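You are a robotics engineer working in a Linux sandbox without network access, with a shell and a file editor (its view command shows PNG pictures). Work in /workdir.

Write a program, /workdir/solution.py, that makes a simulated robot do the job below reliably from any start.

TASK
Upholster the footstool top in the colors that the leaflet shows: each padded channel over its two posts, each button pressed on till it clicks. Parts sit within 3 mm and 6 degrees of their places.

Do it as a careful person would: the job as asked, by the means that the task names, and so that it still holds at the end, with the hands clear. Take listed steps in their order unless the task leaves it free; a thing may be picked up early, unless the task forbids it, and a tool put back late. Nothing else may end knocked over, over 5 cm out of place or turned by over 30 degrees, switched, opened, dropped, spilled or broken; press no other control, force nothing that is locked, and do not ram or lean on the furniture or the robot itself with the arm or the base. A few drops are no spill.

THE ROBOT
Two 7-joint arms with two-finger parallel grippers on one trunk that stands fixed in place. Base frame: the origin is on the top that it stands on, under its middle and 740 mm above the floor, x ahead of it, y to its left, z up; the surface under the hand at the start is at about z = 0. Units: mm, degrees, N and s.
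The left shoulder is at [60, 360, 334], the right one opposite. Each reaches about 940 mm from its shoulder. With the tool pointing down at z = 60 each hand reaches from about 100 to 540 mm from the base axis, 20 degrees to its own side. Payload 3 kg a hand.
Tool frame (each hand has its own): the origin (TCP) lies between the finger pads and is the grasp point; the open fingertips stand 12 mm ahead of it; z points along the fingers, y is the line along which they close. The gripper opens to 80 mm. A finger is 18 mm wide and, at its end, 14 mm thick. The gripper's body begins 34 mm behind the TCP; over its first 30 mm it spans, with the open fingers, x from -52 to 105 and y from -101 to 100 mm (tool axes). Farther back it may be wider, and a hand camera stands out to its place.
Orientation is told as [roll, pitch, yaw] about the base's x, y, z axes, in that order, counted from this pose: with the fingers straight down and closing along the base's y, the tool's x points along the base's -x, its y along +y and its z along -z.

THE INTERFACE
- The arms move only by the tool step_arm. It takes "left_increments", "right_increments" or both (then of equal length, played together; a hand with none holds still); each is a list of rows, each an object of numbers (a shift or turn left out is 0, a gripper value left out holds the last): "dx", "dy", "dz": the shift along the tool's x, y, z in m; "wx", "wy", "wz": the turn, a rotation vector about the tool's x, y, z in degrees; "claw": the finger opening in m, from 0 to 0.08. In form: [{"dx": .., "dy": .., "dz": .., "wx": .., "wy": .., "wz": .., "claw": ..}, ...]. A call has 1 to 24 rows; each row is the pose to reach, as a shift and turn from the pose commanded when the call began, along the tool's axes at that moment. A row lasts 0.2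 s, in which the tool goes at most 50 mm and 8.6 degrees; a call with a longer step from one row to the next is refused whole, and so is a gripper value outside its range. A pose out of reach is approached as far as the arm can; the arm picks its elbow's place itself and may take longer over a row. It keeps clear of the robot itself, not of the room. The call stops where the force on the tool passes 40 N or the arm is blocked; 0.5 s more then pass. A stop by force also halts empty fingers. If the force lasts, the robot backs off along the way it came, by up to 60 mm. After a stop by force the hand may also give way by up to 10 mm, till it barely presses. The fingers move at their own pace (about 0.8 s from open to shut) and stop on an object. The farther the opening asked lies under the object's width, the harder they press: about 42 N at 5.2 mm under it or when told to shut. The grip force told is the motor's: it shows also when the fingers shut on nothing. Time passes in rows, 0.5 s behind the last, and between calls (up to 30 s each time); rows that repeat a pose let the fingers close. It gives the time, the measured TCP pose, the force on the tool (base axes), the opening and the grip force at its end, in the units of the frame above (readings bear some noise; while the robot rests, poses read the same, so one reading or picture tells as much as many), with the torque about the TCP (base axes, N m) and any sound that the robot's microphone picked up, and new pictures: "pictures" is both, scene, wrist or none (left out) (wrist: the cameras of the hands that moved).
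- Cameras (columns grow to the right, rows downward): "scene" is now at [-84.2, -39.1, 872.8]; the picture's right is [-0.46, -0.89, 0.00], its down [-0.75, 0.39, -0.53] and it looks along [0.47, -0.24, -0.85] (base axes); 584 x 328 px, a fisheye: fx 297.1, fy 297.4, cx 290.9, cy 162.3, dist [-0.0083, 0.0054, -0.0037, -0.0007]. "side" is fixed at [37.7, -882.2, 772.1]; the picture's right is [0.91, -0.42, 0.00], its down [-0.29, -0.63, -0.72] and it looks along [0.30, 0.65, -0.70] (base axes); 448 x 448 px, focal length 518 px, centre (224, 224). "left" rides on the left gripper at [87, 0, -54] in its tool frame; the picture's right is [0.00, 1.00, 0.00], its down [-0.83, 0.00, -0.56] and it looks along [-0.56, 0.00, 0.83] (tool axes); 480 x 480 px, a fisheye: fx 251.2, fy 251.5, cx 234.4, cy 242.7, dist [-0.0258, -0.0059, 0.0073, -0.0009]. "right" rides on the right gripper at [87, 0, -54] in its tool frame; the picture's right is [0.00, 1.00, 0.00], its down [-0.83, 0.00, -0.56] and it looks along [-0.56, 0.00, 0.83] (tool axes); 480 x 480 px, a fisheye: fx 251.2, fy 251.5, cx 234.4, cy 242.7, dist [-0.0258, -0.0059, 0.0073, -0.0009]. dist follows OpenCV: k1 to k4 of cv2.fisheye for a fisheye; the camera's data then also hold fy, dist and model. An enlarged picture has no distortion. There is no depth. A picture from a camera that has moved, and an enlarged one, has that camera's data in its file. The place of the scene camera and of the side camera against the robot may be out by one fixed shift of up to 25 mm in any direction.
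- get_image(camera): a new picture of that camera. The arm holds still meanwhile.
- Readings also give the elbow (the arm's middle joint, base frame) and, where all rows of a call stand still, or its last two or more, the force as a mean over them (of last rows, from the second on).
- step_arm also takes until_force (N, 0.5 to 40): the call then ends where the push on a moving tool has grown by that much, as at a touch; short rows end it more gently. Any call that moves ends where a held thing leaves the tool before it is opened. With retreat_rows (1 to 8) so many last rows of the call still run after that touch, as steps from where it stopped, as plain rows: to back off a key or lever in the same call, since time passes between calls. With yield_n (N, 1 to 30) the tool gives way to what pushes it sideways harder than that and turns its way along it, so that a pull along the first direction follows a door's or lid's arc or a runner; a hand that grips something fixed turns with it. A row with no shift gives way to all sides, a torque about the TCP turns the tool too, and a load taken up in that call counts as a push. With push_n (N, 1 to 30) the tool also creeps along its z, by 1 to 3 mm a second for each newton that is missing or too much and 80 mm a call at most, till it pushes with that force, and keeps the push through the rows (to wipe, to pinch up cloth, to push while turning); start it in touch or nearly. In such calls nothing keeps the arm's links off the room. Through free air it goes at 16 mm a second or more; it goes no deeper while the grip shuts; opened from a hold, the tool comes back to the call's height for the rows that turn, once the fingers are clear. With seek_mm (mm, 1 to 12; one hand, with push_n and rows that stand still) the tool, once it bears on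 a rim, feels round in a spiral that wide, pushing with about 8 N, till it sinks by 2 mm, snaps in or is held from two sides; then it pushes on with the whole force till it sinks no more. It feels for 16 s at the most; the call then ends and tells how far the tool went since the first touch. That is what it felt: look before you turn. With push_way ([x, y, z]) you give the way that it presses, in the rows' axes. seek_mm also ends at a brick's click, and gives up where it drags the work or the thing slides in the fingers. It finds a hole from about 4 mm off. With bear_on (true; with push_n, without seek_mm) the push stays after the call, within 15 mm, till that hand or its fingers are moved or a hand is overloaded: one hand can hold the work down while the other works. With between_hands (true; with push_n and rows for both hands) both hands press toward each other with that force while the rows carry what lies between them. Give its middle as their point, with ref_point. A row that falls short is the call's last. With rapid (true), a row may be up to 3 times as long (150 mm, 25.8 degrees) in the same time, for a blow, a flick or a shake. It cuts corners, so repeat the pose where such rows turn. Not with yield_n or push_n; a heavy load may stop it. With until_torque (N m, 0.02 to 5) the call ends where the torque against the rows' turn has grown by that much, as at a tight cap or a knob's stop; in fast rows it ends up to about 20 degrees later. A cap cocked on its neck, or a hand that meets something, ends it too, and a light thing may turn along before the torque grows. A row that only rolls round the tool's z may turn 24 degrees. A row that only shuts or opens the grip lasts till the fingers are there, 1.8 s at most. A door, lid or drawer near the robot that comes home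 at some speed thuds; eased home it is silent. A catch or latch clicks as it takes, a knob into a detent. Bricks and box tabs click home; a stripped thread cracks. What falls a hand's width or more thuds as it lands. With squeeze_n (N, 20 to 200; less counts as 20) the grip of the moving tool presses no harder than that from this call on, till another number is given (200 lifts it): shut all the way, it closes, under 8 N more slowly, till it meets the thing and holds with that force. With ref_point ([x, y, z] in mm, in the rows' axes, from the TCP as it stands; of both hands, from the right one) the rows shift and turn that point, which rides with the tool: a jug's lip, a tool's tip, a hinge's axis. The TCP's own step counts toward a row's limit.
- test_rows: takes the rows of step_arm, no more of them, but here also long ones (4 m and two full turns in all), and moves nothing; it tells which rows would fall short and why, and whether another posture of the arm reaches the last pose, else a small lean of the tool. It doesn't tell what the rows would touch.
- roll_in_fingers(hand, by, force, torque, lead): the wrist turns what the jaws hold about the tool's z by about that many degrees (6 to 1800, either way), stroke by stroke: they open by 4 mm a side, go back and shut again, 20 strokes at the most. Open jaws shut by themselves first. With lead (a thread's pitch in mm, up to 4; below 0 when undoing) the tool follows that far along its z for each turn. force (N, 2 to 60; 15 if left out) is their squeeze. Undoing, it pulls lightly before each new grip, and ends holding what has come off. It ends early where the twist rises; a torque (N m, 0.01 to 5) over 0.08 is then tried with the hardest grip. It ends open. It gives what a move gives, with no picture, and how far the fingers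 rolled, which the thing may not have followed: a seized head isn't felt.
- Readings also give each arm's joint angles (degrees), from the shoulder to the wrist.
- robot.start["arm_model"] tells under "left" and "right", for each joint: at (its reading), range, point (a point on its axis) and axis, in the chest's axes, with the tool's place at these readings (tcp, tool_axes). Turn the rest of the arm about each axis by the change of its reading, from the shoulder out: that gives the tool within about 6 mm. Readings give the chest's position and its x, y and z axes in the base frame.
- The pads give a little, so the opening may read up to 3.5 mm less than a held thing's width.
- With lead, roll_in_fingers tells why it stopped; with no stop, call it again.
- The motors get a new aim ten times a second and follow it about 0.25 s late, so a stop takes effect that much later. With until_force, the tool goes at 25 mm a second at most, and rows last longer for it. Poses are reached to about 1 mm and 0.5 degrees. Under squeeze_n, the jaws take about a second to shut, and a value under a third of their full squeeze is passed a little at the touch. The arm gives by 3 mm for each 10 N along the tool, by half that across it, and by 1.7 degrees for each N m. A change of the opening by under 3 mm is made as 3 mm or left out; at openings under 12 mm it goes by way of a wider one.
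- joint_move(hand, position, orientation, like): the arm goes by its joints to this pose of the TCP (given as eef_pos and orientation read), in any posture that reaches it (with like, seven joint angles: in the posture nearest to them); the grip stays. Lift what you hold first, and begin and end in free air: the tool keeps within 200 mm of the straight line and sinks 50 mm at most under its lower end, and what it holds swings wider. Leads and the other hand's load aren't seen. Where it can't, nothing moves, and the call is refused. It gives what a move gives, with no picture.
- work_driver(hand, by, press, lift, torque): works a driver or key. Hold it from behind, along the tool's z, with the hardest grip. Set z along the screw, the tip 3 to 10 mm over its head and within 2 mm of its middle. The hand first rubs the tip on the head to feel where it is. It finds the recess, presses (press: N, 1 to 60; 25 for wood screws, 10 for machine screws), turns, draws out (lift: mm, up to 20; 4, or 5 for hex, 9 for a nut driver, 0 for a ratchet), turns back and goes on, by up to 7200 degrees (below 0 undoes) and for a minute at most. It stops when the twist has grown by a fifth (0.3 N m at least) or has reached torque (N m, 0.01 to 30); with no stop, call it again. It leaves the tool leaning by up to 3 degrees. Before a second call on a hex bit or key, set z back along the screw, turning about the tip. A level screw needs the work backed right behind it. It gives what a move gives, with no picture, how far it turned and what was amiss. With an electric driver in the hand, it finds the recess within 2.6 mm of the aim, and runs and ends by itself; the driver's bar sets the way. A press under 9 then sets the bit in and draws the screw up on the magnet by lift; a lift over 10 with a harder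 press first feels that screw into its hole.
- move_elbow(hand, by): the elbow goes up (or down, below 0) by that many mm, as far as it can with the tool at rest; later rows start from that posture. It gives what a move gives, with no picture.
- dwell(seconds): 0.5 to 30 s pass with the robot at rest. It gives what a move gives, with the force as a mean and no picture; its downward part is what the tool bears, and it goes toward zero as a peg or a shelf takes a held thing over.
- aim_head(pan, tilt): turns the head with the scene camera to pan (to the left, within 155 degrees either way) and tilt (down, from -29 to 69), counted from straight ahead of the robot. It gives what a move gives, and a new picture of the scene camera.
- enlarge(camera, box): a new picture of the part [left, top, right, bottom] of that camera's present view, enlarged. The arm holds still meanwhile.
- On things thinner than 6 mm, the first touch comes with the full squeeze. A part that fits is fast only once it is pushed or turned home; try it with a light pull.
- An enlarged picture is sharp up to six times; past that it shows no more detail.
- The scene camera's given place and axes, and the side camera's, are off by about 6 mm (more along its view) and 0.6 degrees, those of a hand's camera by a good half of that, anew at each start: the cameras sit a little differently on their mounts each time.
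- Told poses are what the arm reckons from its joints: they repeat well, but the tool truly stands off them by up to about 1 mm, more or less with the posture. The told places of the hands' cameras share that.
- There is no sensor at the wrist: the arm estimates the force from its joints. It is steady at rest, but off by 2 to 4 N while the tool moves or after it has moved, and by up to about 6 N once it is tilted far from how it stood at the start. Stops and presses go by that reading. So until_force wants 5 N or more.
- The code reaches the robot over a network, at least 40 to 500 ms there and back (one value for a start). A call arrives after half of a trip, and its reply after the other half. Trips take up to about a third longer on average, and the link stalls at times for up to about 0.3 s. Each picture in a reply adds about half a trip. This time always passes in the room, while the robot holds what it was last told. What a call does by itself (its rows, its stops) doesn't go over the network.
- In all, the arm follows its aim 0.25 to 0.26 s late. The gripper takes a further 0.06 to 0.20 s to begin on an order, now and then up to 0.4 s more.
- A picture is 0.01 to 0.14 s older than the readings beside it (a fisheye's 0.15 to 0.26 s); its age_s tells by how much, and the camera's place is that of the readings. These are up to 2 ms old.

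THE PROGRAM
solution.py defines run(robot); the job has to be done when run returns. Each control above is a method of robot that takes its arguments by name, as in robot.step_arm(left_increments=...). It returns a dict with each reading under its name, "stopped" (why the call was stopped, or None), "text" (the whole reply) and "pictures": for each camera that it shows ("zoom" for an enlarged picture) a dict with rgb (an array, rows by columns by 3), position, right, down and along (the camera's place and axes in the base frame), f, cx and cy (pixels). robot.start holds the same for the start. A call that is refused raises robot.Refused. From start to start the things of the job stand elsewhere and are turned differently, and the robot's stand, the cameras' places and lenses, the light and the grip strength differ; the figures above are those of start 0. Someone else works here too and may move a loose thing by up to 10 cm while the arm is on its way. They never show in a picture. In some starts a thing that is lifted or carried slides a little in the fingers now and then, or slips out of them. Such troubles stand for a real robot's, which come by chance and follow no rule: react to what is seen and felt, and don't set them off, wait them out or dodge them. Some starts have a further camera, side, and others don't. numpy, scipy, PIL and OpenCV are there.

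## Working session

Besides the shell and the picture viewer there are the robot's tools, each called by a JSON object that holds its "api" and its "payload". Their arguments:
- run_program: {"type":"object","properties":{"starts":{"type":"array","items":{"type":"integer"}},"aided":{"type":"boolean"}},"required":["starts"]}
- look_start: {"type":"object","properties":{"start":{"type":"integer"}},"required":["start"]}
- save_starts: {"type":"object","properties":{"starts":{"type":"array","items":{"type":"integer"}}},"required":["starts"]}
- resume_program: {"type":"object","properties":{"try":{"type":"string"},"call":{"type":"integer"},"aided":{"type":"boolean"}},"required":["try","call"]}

Start 0 reads:
time: 0.0
left_eef_pos: [579.7, -95.2, 274.2]
left_orientation: [0.0, 0.0, 0.1]
left_contact_force: [0.0, 0.0, 0.0]
left_torque: [0.0, 0.0, 0.0]
left_gripper_width: 79.9
left_grasp_force: 0.0
left_joint angles: [40.8, 28.1, 0.5, 87.7, -0.3, 64.3, 41.4]
left_elbow: [227.0, 215.0, 573.9]
right_eef_pos: [389.3, -501.5, 327.9]
right_orientation: [0.0, 0.0, 0.0]
right_contact_force: [0.0, 0.0, 0.0]
right_torque: [0.0, 0.0, 0.0]
right_gripper_width: 79.9
right_grasp_force: 0.2
right_joint angles: [-23.4, -33.8, 0.1, 151.9, 0.1, 62.0, -23.3]
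right_elbow: [-38.1, -317.0, 641.8]
chest position: [0.2, -0.1, 334.0]
chest axes: [[1.0, 0.0004, 0.0], [-0.0004, 1.0, 0.0], [0.0, 0.0, 1.0]]
head pan, tilt: [-27.3, 58.0]
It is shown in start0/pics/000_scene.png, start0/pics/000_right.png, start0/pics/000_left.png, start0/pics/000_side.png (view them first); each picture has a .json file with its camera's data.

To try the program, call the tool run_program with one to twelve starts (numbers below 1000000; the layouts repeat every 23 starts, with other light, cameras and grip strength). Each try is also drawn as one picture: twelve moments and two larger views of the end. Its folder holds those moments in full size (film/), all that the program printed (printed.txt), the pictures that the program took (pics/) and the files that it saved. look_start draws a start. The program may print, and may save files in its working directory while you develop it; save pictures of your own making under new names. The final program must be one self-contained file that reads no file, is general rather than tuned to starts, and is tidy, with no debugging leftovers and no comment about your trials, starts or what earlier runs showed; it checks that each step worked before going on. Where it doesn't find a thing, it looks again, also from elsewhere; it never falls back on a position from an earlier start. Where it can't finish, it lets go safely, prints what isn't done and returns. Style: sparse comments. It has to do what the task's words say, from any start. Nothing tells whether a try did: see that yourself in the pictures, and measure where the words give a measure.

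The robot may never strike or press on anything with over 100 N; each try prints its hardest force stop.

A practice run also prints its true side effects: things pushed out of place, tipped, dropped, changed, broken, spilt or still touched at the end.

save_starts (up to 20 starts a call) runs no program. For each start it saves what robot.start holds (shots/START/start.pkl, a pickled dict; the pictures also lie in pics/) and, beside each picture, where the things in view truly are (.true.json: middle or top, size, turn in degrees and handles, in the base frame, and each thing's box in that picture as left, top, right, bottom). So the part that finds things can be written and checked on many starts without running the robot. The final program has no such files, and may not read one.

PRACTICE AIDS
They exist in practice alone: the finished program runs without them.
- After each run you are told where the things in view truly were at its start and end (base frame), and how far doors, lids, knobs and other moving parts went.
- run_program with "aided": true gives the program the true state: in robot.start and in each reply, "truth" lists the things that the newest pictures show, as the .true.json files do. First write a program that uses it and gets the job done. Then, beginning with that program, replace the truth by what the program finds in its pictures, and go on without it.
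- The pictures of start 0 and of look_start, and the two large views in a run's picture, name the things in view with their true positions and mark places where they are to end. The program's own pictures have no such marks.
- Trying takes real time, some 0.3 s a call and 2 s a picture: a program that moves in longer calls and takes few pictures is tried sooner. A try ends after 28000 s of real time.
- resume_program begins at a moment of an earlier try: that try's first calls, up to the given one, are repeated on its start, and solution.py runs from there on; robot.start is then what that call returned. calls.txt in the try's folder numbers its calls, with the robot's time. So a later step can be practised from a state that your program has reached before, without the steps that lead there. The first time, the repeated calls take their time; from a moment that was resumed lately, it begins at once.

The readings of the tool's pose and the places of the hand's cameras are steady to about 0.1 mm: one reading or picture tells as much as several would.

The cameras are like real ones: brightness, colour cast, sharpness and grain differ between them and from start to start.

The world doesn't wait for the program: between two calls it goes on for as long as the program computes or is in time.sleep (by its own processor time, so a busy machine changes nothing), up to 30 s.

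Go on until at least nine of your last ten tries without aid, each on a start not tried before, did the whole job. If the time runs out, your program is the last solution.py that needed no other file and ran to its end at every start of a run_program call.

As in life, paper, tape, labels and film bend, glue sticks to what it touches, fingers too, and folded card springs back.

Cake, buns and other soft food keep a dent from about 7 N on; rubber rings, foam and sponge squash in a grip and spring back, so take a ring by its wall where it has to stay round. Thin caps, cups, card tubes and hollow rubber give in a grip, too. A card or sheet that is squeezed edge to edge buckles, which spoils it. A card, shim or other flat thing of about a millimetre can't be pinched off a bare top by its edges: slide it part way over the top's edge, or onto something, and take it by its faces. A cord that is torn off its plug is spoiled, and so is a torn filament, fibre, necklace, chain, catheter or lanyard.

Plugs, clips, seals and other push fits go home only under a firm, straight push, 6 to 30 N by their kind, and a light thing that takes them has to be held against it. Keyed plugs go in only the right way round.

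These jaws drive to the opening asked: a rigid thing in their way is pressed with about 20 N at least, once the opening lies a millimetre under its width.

```bash
cd /workdir; ls -laR . | head -50; cat start0/pics/*.json
```

```text
.:
total 16
drwxr-xr-x  4 agent agent 4096 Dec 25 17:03 .
drwxr-xr-x 22 root  root  4096 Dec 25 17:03 ..
drwxr-xr-x  2 agent agent 4096 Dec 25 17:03 pics
drwxr-xr-x  3 agent agent 4096 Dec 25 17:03 start0

./pics:
total 8
drwxr-xr-x 2 agent agent 4096 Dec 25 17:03 .
drwxr-xr-x 4 agent agent 4096 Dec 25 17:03 ..

./start0:
total 12
drwxr-xr-x 3 agent agent 4096 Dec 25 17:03 .
drwxr-xr-x 4 agent agent 4096 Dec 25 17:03 ..
drwxr-xr-x 2 agent agent 4096 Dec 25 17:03 pics

./start0/pics:
total 1232
drwxr-xr-x 2 agent agent   4096 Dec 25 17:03 .
drwxr-xr-x 3 agent agent   4096 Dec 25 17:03 ..
-rw-r--r-- 1 agent agent    270 Jan  1  1970 000_left.json
-rw-r--r-- 1 agent agent 331811 Jan  1  1970 000_left.png
-rw-r--r-- 1 agent agent    271 Jan  1  1970 000_right.json
-rw-r--r-- 1 agent agent 302097 Jan  1  1970 000_right.png
-rw-r--r-- 1 agent agent    273 Jan  1  1970 000_scene.json
-rw-r--r-- 1 agent agent 307276 Jan  1  1970 000_scene.png
-rw-r--r-- 1 agent agent    195 Jan  1  1970 000_side.json
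-rw-r--r-- 1 agent agent 285332 Jan  1  1970 000_side.png
{"position": [494.3, -94.7, 329.4], "right": [-0.0016, 1.0, 0.0025], "down": [0.8272, -0.0001, 0.5619], "along": [0.5619, 0.003, -0.8272], "f": 251.2, "cx": 234.4, "cy": 242.7, "fy": 251.5, "dist": [-0.0258, -0.0059, 0.0073, -0.0009], "model": "fisheye", "age_s": 0.215}{"position": [302.9, -501.6, 383.1], "right": [-0.0011, 1.0, 0.002], "down": [0.8273, -0.0002, 0.5617], "along": [0.5617, 0.0023, -0.8273], "f": 251.2, "cx": 234.4, "cy": 242.7, "fy": 251.5, "dist": [-0.0258, -0.0059, 0.0073, -0.0009], "model": "fisheye", "age_s": 0.239}{"position": [-84.2, -39.1, 872.8], "right": [-0.4576, -0.8892, 0.0], "down": [-0.7539, 0.388, -0.5302], "along": [0.4714, -0.2426, -0.8479], "f": 297.1, "cx": 290.9, "cy": 162.3, "fy": 297.4, "dist": [-0.0083, 0.0054, -0.0037, -0.0007], "model": "fisheye", "age_s": 0.155}{"position": [37.7, -882.2, 772.1], "right": [0.9075, -0.4201, 0.0], "down": [-0.2929, -0.6327, -0.7168], "along": [0.3012, 0.6505, -0.6972], "f": 518.1, "cx": 224.0, "cy": 224.0, "age_s": 0.044}
```

View /workdir/start0/pics/000_scene.png

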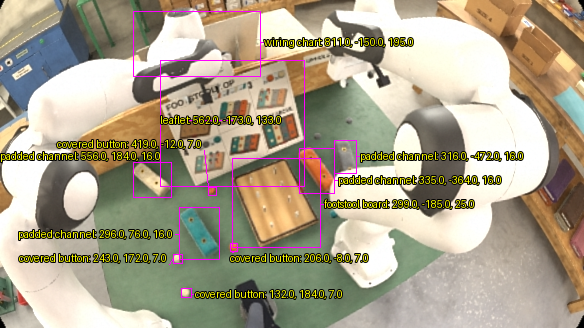

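View /workdir/start0/pics/000_right.png

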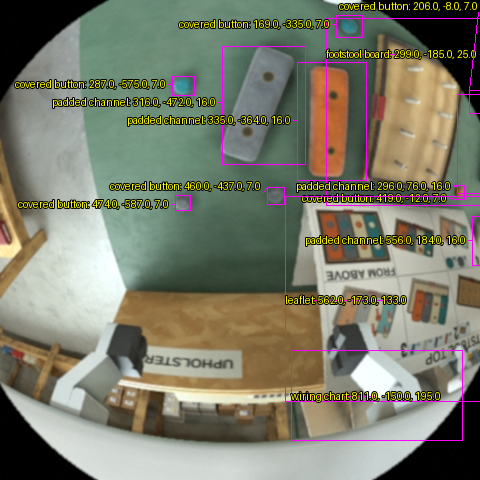

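View /workdir/start0/pics/000_left.png

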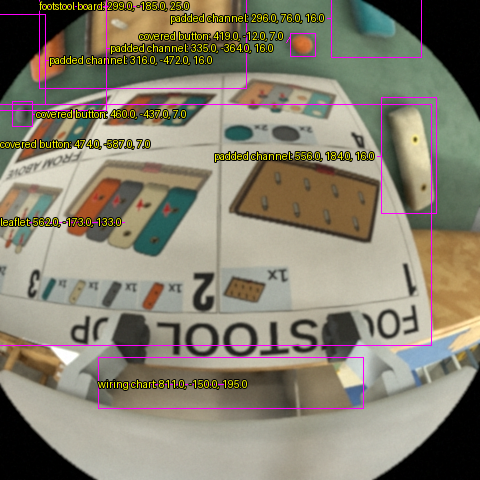

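View /workdir/start0/pics/000_side.png

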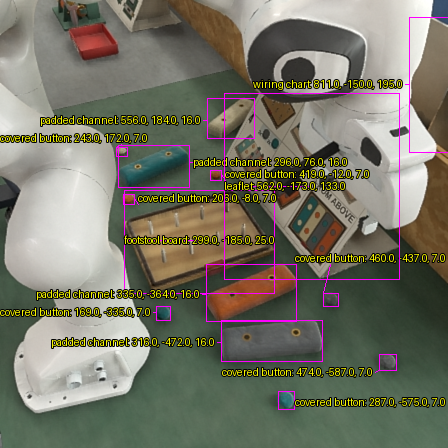

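{"api": "save_starts", "payload": {"starts": [0,1,2,3,4,5,6,7,8,9,10,11]}}

```text
shots/0: start.pkl, pics/000_scene.true.json, pics/000_right.true.json, pics/000_left.true.json, pics/000_side.true.json
shots/1: start.pkl, pics/000_scene.true.json, pics/000_right.true.json, pics/000_left.true.json, pics/000_side.true.json
shots/2: start.pkl, pics/000_scene.true.json, pics/000_right.true.json, pics/000_left.true.json, pics/000_side.true.json
shots/3: start.pkl, pics/000_scene.true.json, pics/000_right.true.json, pics/000_left.true.json, pics/000_side.true.json
shots/4: start.pkl, pics/000_scene.true.json, pics/000_right.true.json, pics/000_left.true.json, pics/000_side.true.json
shots/5: start.pkl, pics/000_scene.true.json, pics/000_right.true.json, pics/000_left.true.json, pics/000_side.true.json
shots/6: start.pkl, pics/000_scene.true.json, pics/000_right.true.json, pics/000_left.true.json, pics/000_side.true.json
shots/7: start.pkl, pics/000_scene.true.json, pics/000_right.true.json, pics/000_left.true.json, pics/000_side.true.json
shots/8: start.pkl, pics/000_scene.true.json, pics/000_right.true.json, pics/000_left.true.json, pics/000_side.true.json
shots/9: start.pkl, pics/000_scene.true.json, pics/000_right.true.json, pics/000_left.true.json, pics/000_side.true.json
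shots/10: start.pkl, pics/000_scene.true.json, pics/000_right.true.json, pics/000_left.true.json, pics/000_side.true.json
shots/11: start.pkl, pics/000_scene.true.json, pics/000_right.true.json, pics/000_left.true.json, pics/000_side.true.json
```

```bash
cd /workdir; ls -R . | head -100; nproc; free -g; python3 -c "import cv2, numpy, scipy; print(cv2.__version__, numpy.__version__, scipy.__version__)"; pip list 2>/dev/null
```

```text
.:
pics
shots
start0

./pics:

./shots:
0
1
10
11
2
3
4
5
6
7
8
9

./shots/0:
pics
start.pkl

./shots/0/pics:
000_left.json
000_left.png
000_left.true.json
000_right.json
000_right.png
000_right.true.json
000_scene.json
000_scene.png
000_scene.true.json
000_side.json
000_side.png
000_side.true.json

./shots/1:
pics
start.pkl

./shots/1/pics:
000_left.json
000_left.png
000_left.true.json
000_right.json
000_right.png
000_right.true.json
000_scene.json
000_scene.png
000_scene.true.json
000_side.json
000_side.png
000_side.true.json

./shots/10:
pics
start.pkl

./shots/10/pics:
000_left.json
000_left.png
000_left.true.json
000_right.json
000_right.png
000_right.true.json
000_scene.json
000_scene.png
000_scene.true.json
000_side.json
000_side.png
000_side.true.json

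./shots/11:
pics
start.pkl

./shots/11/pics:
000_left.json
000_left.png
000_left.true.json
000_right.json
000_right.png
000_right.true.json
000_scene.json
000_scene.png
000_scene.true.json
000_side.json
000_side.png
000_side.true.json

./shots/2:
pics
start.pkl

./shots/2/pics:
000_left.json
000_left.png
2
               total        used        free      shared  buff/cache   available
Mem:               3           0           3           0           0           3
Swap:              0           0           0
4.12.0 2.3.5 1.16.1
```

{"api": "save_starts", "payload": {"starts": [12,13,14,15,16,17,18,19,20,21,22,23,24,25,26,27,28,29,30,31]}}

```text
shots/12: start.pkl, pics/000_scene.true.json, pics/000_right.true.json, pics/000_left.true.json, pics/000_side.true.json
shots/13: start.pkl, pics/000_scene.true.json, pics/000_right.true.json, pics/000_left.true.json, pics/000_side.true.json
shots/14: start.pkl, pics/000_scene.true.json, pics/000_right.true.json, pics/000_left.true.json, pics/000_side.true.json
shots/15: start.pkl, pics/000_scene.true.json, pics/000_right.true.json, pics/000_left.true.json, pics/000_side.true.json
shots/16: start.pkl, pics/000_scene.true.json, pics/000_right.true.json, pics/000_left.true.json, pics/000_side.true.json
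shots/17: start.pkl, pics/000_scene.true.json, pics/000_right.true.json, pics/000_left.true.json, pics/000_side.true.json
shots/18: start.pkl, pics/000_scene.true.json, pics/000_right.true.json, pics/000_left.true.json, pics/000_side.true.json
shots/19: start.pkl, pics/000_scene.true.json, pics/000_right.true.json, pics/000_left.true.json, pics/000_side.true.json
shots/20: start.pkl, pics/000_scene.true.json, pics/000_right.true.json, pics/000_left.true.json, pics/000_side.true.json
shots/21: start.pkl, pics/000_scene.true.json, pics/000_right.true.json, pics/000_left.true.json, pics/000_side.true.json
shots/22: start.pkl, pics/000_scene.true.json, pics/000_right.true.json, pics/000_left.true.json, pics/000_side.true.json
shots/23: start.pkl, pics/000_scene.true.json, pics/000_right.true.json, pics/000_left.true.json, pics/000_side.true.json
shots/24: start.pkl, pics/000_scene.true.json, pics/000_right.true.json, pics/000_left.true.json, pics/000_side.true.json
shots/25: start.pkl, pics/000_scene.true.json, pics/000_right.true.json, pics/000_left.true.json, pics/000_side.true.json
shots/26: start.pkl, pics/000_scene.true.json, pics/000_right.true.json, pics/000_left.true.json, pics/000_side.true.json
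shots/27: start.pkl, pics/000_scene.true.json, pics/000_right.true.json, pics/000_left.true.json, pics/000_side.true.json
shots/28: start.pkl, pics/000_scene.true.json, pics/000_right.true.json, pics/000_left.true.json, pics/000_side.true.json
shots/29: start.pkl, pics/000_scene.true.json, pics/000_right.true.json, pics/000_left.true.json, pics/000_side.true.json
shots/30: start.pkl, pics/000_scene.true.json, pics/000_right.true.json, pics/000_left.true.json, pics/000_side.true.json
shots/31: start.pkl, pics/000_scene.true.json, pics/000_right.true.json, pics/000_left.true.json, pics/000_side.true.json
```

```bash
cd /workdir; python3 - <<'E'
import pickle, json
s=pickle.load(open('shots/0/start.pkl','rb'))
for k,v in s.items():
    if k=='pictures':
        for c,p in v.items():
            print(c,{a:(b.shape if a=='rgb' else b) for a,b in p.items()})
    else: print(k,':',v)
print(open('shots/0/pics/000_scene.true.json').read())
E
```

```text
stopped : None
text : time: 0.0
left_eef_pos: [579.7, -95.2, 274.2]
left_orientation: [0.0, 0.0, 0.1]
left_contact_force: [0.0, 0.0, 0.0]
left_torque: [0.0, 0.0, 0.0]
left_gripper_width: 79.9
left_grasp_force: 0.0
left_joint angles: [40.8, 28.1, 0.5, 87.7, -0.3, 64.3, 41.4]
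left_elbow: [227.0, 215.0, 573.9]
right_eef_pos: [389.3, -501.5, 327.9]
right_orientation: [0.0, 0.0, 0.0]
right_contact_force: [0.0, 0.0, 0.0]
right_torque: [0.0, 0.0, 0.0]
right_gripper_width: 79.9
right_grasp_force: 0.2
right_joint angles: [-23.4, -33.8, 0.1, 151.9, 0.1, 62.0, -23.3]
right_elbow: [-38.1, -317.0, 641.8]
chest position: [0.2, -0.1, 334.0]
chest axes: [[1.0, 0.0004, 0.0], [-0.0004, 1.0, 0.0], [0.0, 0.0, 1.0]]
head pan, tilt: [-27.3, 58.0]
time : 0.0
left_eef_pos : [579.7, -95.2, 274.2]
left_orientation : [0.0, 0.0, 0.1]
left_contact_force : [0.0, 0.0, 0.0]
left_torque : [0.0, 0.0, 0.0]
left_gripper_width : 79.9
left_grasp_force : 0.0
left_joint angles : [40.8, 28.1, 0.5, 87.7, -0.3, 64.3, 41.4]
left_elbow : [227.0, 215.0, 573.9]
right_eef_pos : [389.3, -501.5, 327.9]
right_orientation : [0.0, 0.0, 0.0]
right_contact_force : [0.0, 0.0, 0.0]
right_torque : [0.0, 0.0, 0.0]
right_gripper_width : 79.9
right_grasp_force : 0.2
right_joint angles : [-23.4, -33.8, 0.1, 151.9, 0.1, 62.0, -23.3]
right_elbow : [-38.1, -317.0, 641.8]
chest position : [0.2, -0.1, 334.0]
chest axes : [[1.0, 0.0004, 0.0], [-0.0004, 1.0, 0.0], [0.0, 0.0, 1.0]]
head pan, tilt : [-27.3, 58.0]
scene {'position': array([-84.2, -39.1, 872.8]), 'right': array([-0.4576, -0.8892,  0.    ]), 'down': array([-0.7539,  0.388 , -0.5302]), 'along': array([ 0.4714, -0.2426, -0.8479]), 'f': 297.1, 'cx': 290.9, 'cy': 162.3, 'fy': 297.4, 'dist': array([-0.0083,  0.0054, -0.0037, -0.0007]), 'model': 'fisheye', 'age_s': 0.155, 'rgb': (328, 584, 3)}
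right {'position': array([ 302.9, -501.6,  383.1]), 'right': array([-0.0011,  1.    ,  0.002 ]), 'down': array([ 8.273e-01, -2.000e-04,  5.617e-01]), 'along': array([ 0.5617,  0.0023, -0.8273]), 'f': 251.2, 'cx': 234.4, 'cy': 242.7, 'fy': 251.5, 'dist': array([-0.0258, -0.0059,  0.0073, -0.0009]), 'model': 'fisheye', 'age_s': 0.239, 'rgb': (480, 480, 3)}
left {'position': array([494.3, -94.7, 329.4]), 'right': array([-0.0016,  1.    ,  0.0025]), 'down': array([ 8.272e-01, -1.000e-04,  5.619e-01]), 'along': array([ 0.5619,  0.003 , -0.8272]), 'f': 251.2, 'cx': 234.4, 'cy': 242.7, 'fy': 251.5, 'dist': array([-0.0258, -0.0059,  0.0073, -0.0009]), 'model': 'fisheye', 'age_s': 0.215, 'rgb': (480, 480, 3)}
side {'position': array([  37.7, -882.2,  772.1]), 'right': array([ 0.9075, -0.4201,  0.    ]), 'down': array([-0.2929, -0.6327, -0.7168]), 'along': array([ 0.3012,  0.6505, -0.6972]), 'f': 518.1, 'cx': 224.0, 'cy': 224.0, 'age_s': 0.044, 'rgb': (448, 448, 3)}
arm_model : {'left': {'at': [40.82, 28.09, 0.5, 87.69, -0.26, 64.25, 41.43], 'range': [[-164.0, 164.0], [-99.0, 99.0], [-164.0, 164.0], [6.0, 174.0], [-164.0, 164.0], [-33.0, 179.0], [-209.0, 119.0]], 'point': [[60.0, 360.0, 0.0], [60.0, 360.0, 0.0], [172.6, 262.7, 278.8], [227.2, 214.6, 240.0], [513.8, -37.4, 147.3], [513.8, -37.4, 147.3], [579.8, -95.5, 40.2]], 'axis': [[0.0, 0.0, -1.0], [0.6537, 0.7567, 0.0], [-0.3563, 0.3078, -0.8822], [0.6595, 0.7517, -0.0041], [-0.6757, 0.5953, 0.4349], [0.6611, 0.7503, 0.0], [0.0004, -0.0004, 1.0]], 'slides': [False, False, False, False, False, False, False], 'tcp': [579.8, -95.5, -59.8], 'tool_axes': [[-1.0, -0.0009, 0.0004], [-0.0009, 1.0, 0.0004], [-0.0004, 0.0004, -1.0]]}, 'right': {'at': [-23.37, -33.85, 0.1, 151.87, 0.06, 62.0, -23.33], 'range': [[-164.0, 164.0], [-99.0, 99.0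], [-164.0, 164.0], [6.0, 174.0], [-164.0, 164.0], [-33.0, 179.0], [-209.0, 119.0]], 'point': [[60.0, -360.0, 0.0], [60.0, -360.0, 0.0], [-101.6, -290.2, 262.5], [-38.6, -317.2, 308.4], [308.3, -466.6, 200.9], [308.3, -466.6, 200.9], [389.1, -501.5, 93.9]], 'axis': [[0.0, 0.0, 1.0], [0.3967, 0.9179, 0.0], [-0.5113, 0.221, 0.8305], [0.3953, 0.9185, -0.001], [0.8107, -0.3494, -0.4697], [0.3958, 0.9184, -0.0001], [-0.0002, 0.0, -1.0]], 'slides': [False, False, False, False, False, False, False], 'tcp': [389.1, -501.5, -6.1], 'tool_axes': [[-1.0, -0.0004, 0.0002], [-0.0004, 1.0, 0.0], [-0.0002, 0.0, -1.0]]}}
{"time_s": 0.0, "things": [{"name": "footstool board", "centre": [299.0, -185.0, 25.0], "size": [257.0, 201.0, 50.0], "yaw": -2.0, "tilt": 0, "foot_top_z": [0.0, 50.0], "box": [232, 158, 320, 247]}, {"name": "padded channel", "centre": [296.0, 76.0, 16.0], "size": [54.0, 170.0, 32.0], "yaw": -79.0, "tilt": 0, "foot_top_z": [0.0, 32.0], "box": [179, 207, 219, 259]}, {"name": "padded channel", "centre": [556.0, 184.0, 16.0], "size": [54.0, 170.0, 32.0], "yaw": -60.0, "tilt": 0, "foot_top_z": [0.0, 32.0], "box": [133, 162, 171, 197]}, {"name": "padded channel", "centre": [316.0, -472.0, 16.0], "size": [54.0, 170.0, 32.0], "yaw": -108.0, "tilt": 0, "foot_top_z": [0.0, 32.0], "box": [334, 140, 356, 173]}, {"name": "padded channel", "centre": [335.0, -364.0, 16.0], "size": [54.0, 170.0, 32.0], "yaw": -87.0, "tilt": 0, "foot_top_z": [0.0, 32.0], "box": [299, 148, 334, 193]}, {"name": "covered button", "centre": [243.0, 172.0, 7.0], "size": [26.0, 26.0, 14.0], "yaw": -81.0, "tilt": 0, "foot_top_z": [0.0, 14.0], "box": [173, 254, 182, 263]}, {"name": "covered button", "centre": [132.0, 184.0, 7.0], "size": [26.0, 26.0, 14.0], "yaw": -68.0, "tilt": 0, "foot_top_z": [0.0, 14.0], "box":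 [181, 288, 191, 297]}, {"name": "covered button", "centre": [206.0, -8.0, 7.0], "size": [26.0, 26.0, 14.0], "yaw": 95.0, "tilt": 0, "foot_top_z": [0.0, 14.0], "box": [230, 243, 237, 251]}, {"name": "covered button", "centre": [419.0, -12.0, 7.0], "size": [26.0, 26.0, 14.0], "yaw": -166.0, "tilt": 0, "foot_top_z": [0.0, 14.0], "box": [208, 187, 216, 195]}, {"name": "covered button", "centre": [287.0, -575.0, 7.0], "size": [26.0, 26.0, 14.0], "yaw": 114.0, "tilt": 0, "foot_top_z": [0.0, 14.0]}, {"name": "covered button", "centre": [169.0, -335.0, 7.0], "size": [26.0, 26.0, 14.0], "yaw": 79.0, "tilt": 0, "foot_top_z": [0.0, 14.0]}, {"name": "covered button", "centre": [474.0, -587.0, 7.0], "size": [26.0, 26.0, 14.0], "yaw": 21.0, "tilt": 0, "foot_top_z": [0.0, 14.0]}, {"name": "covered button", "centre": [460.0, -437.0, 7.0], "size": [26.0, 26.0, 14.0], "yaw": 103.0, "tilt": 0, "foot_top_z": [0.0, 14.0]}, {"name": "leaflet", "centre": [562.0, -173.0, 133.0], "size": [420.0, 193.0, 265.0], "yaw": -89.0, "tilt": 0, "foot_top_z": [0.0, 265.0], "box": [160, 60, 304, 186]}, {"name": "wiring chart", "centre": [811.0, -150.0, 195.0], "size": [420.0, 183.0, 390.0], "yaw": 90.0, "tilt": 0, "foot_top_z": [0.0, 390.0], "box": [133, 11, 260, 76]}]}
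```

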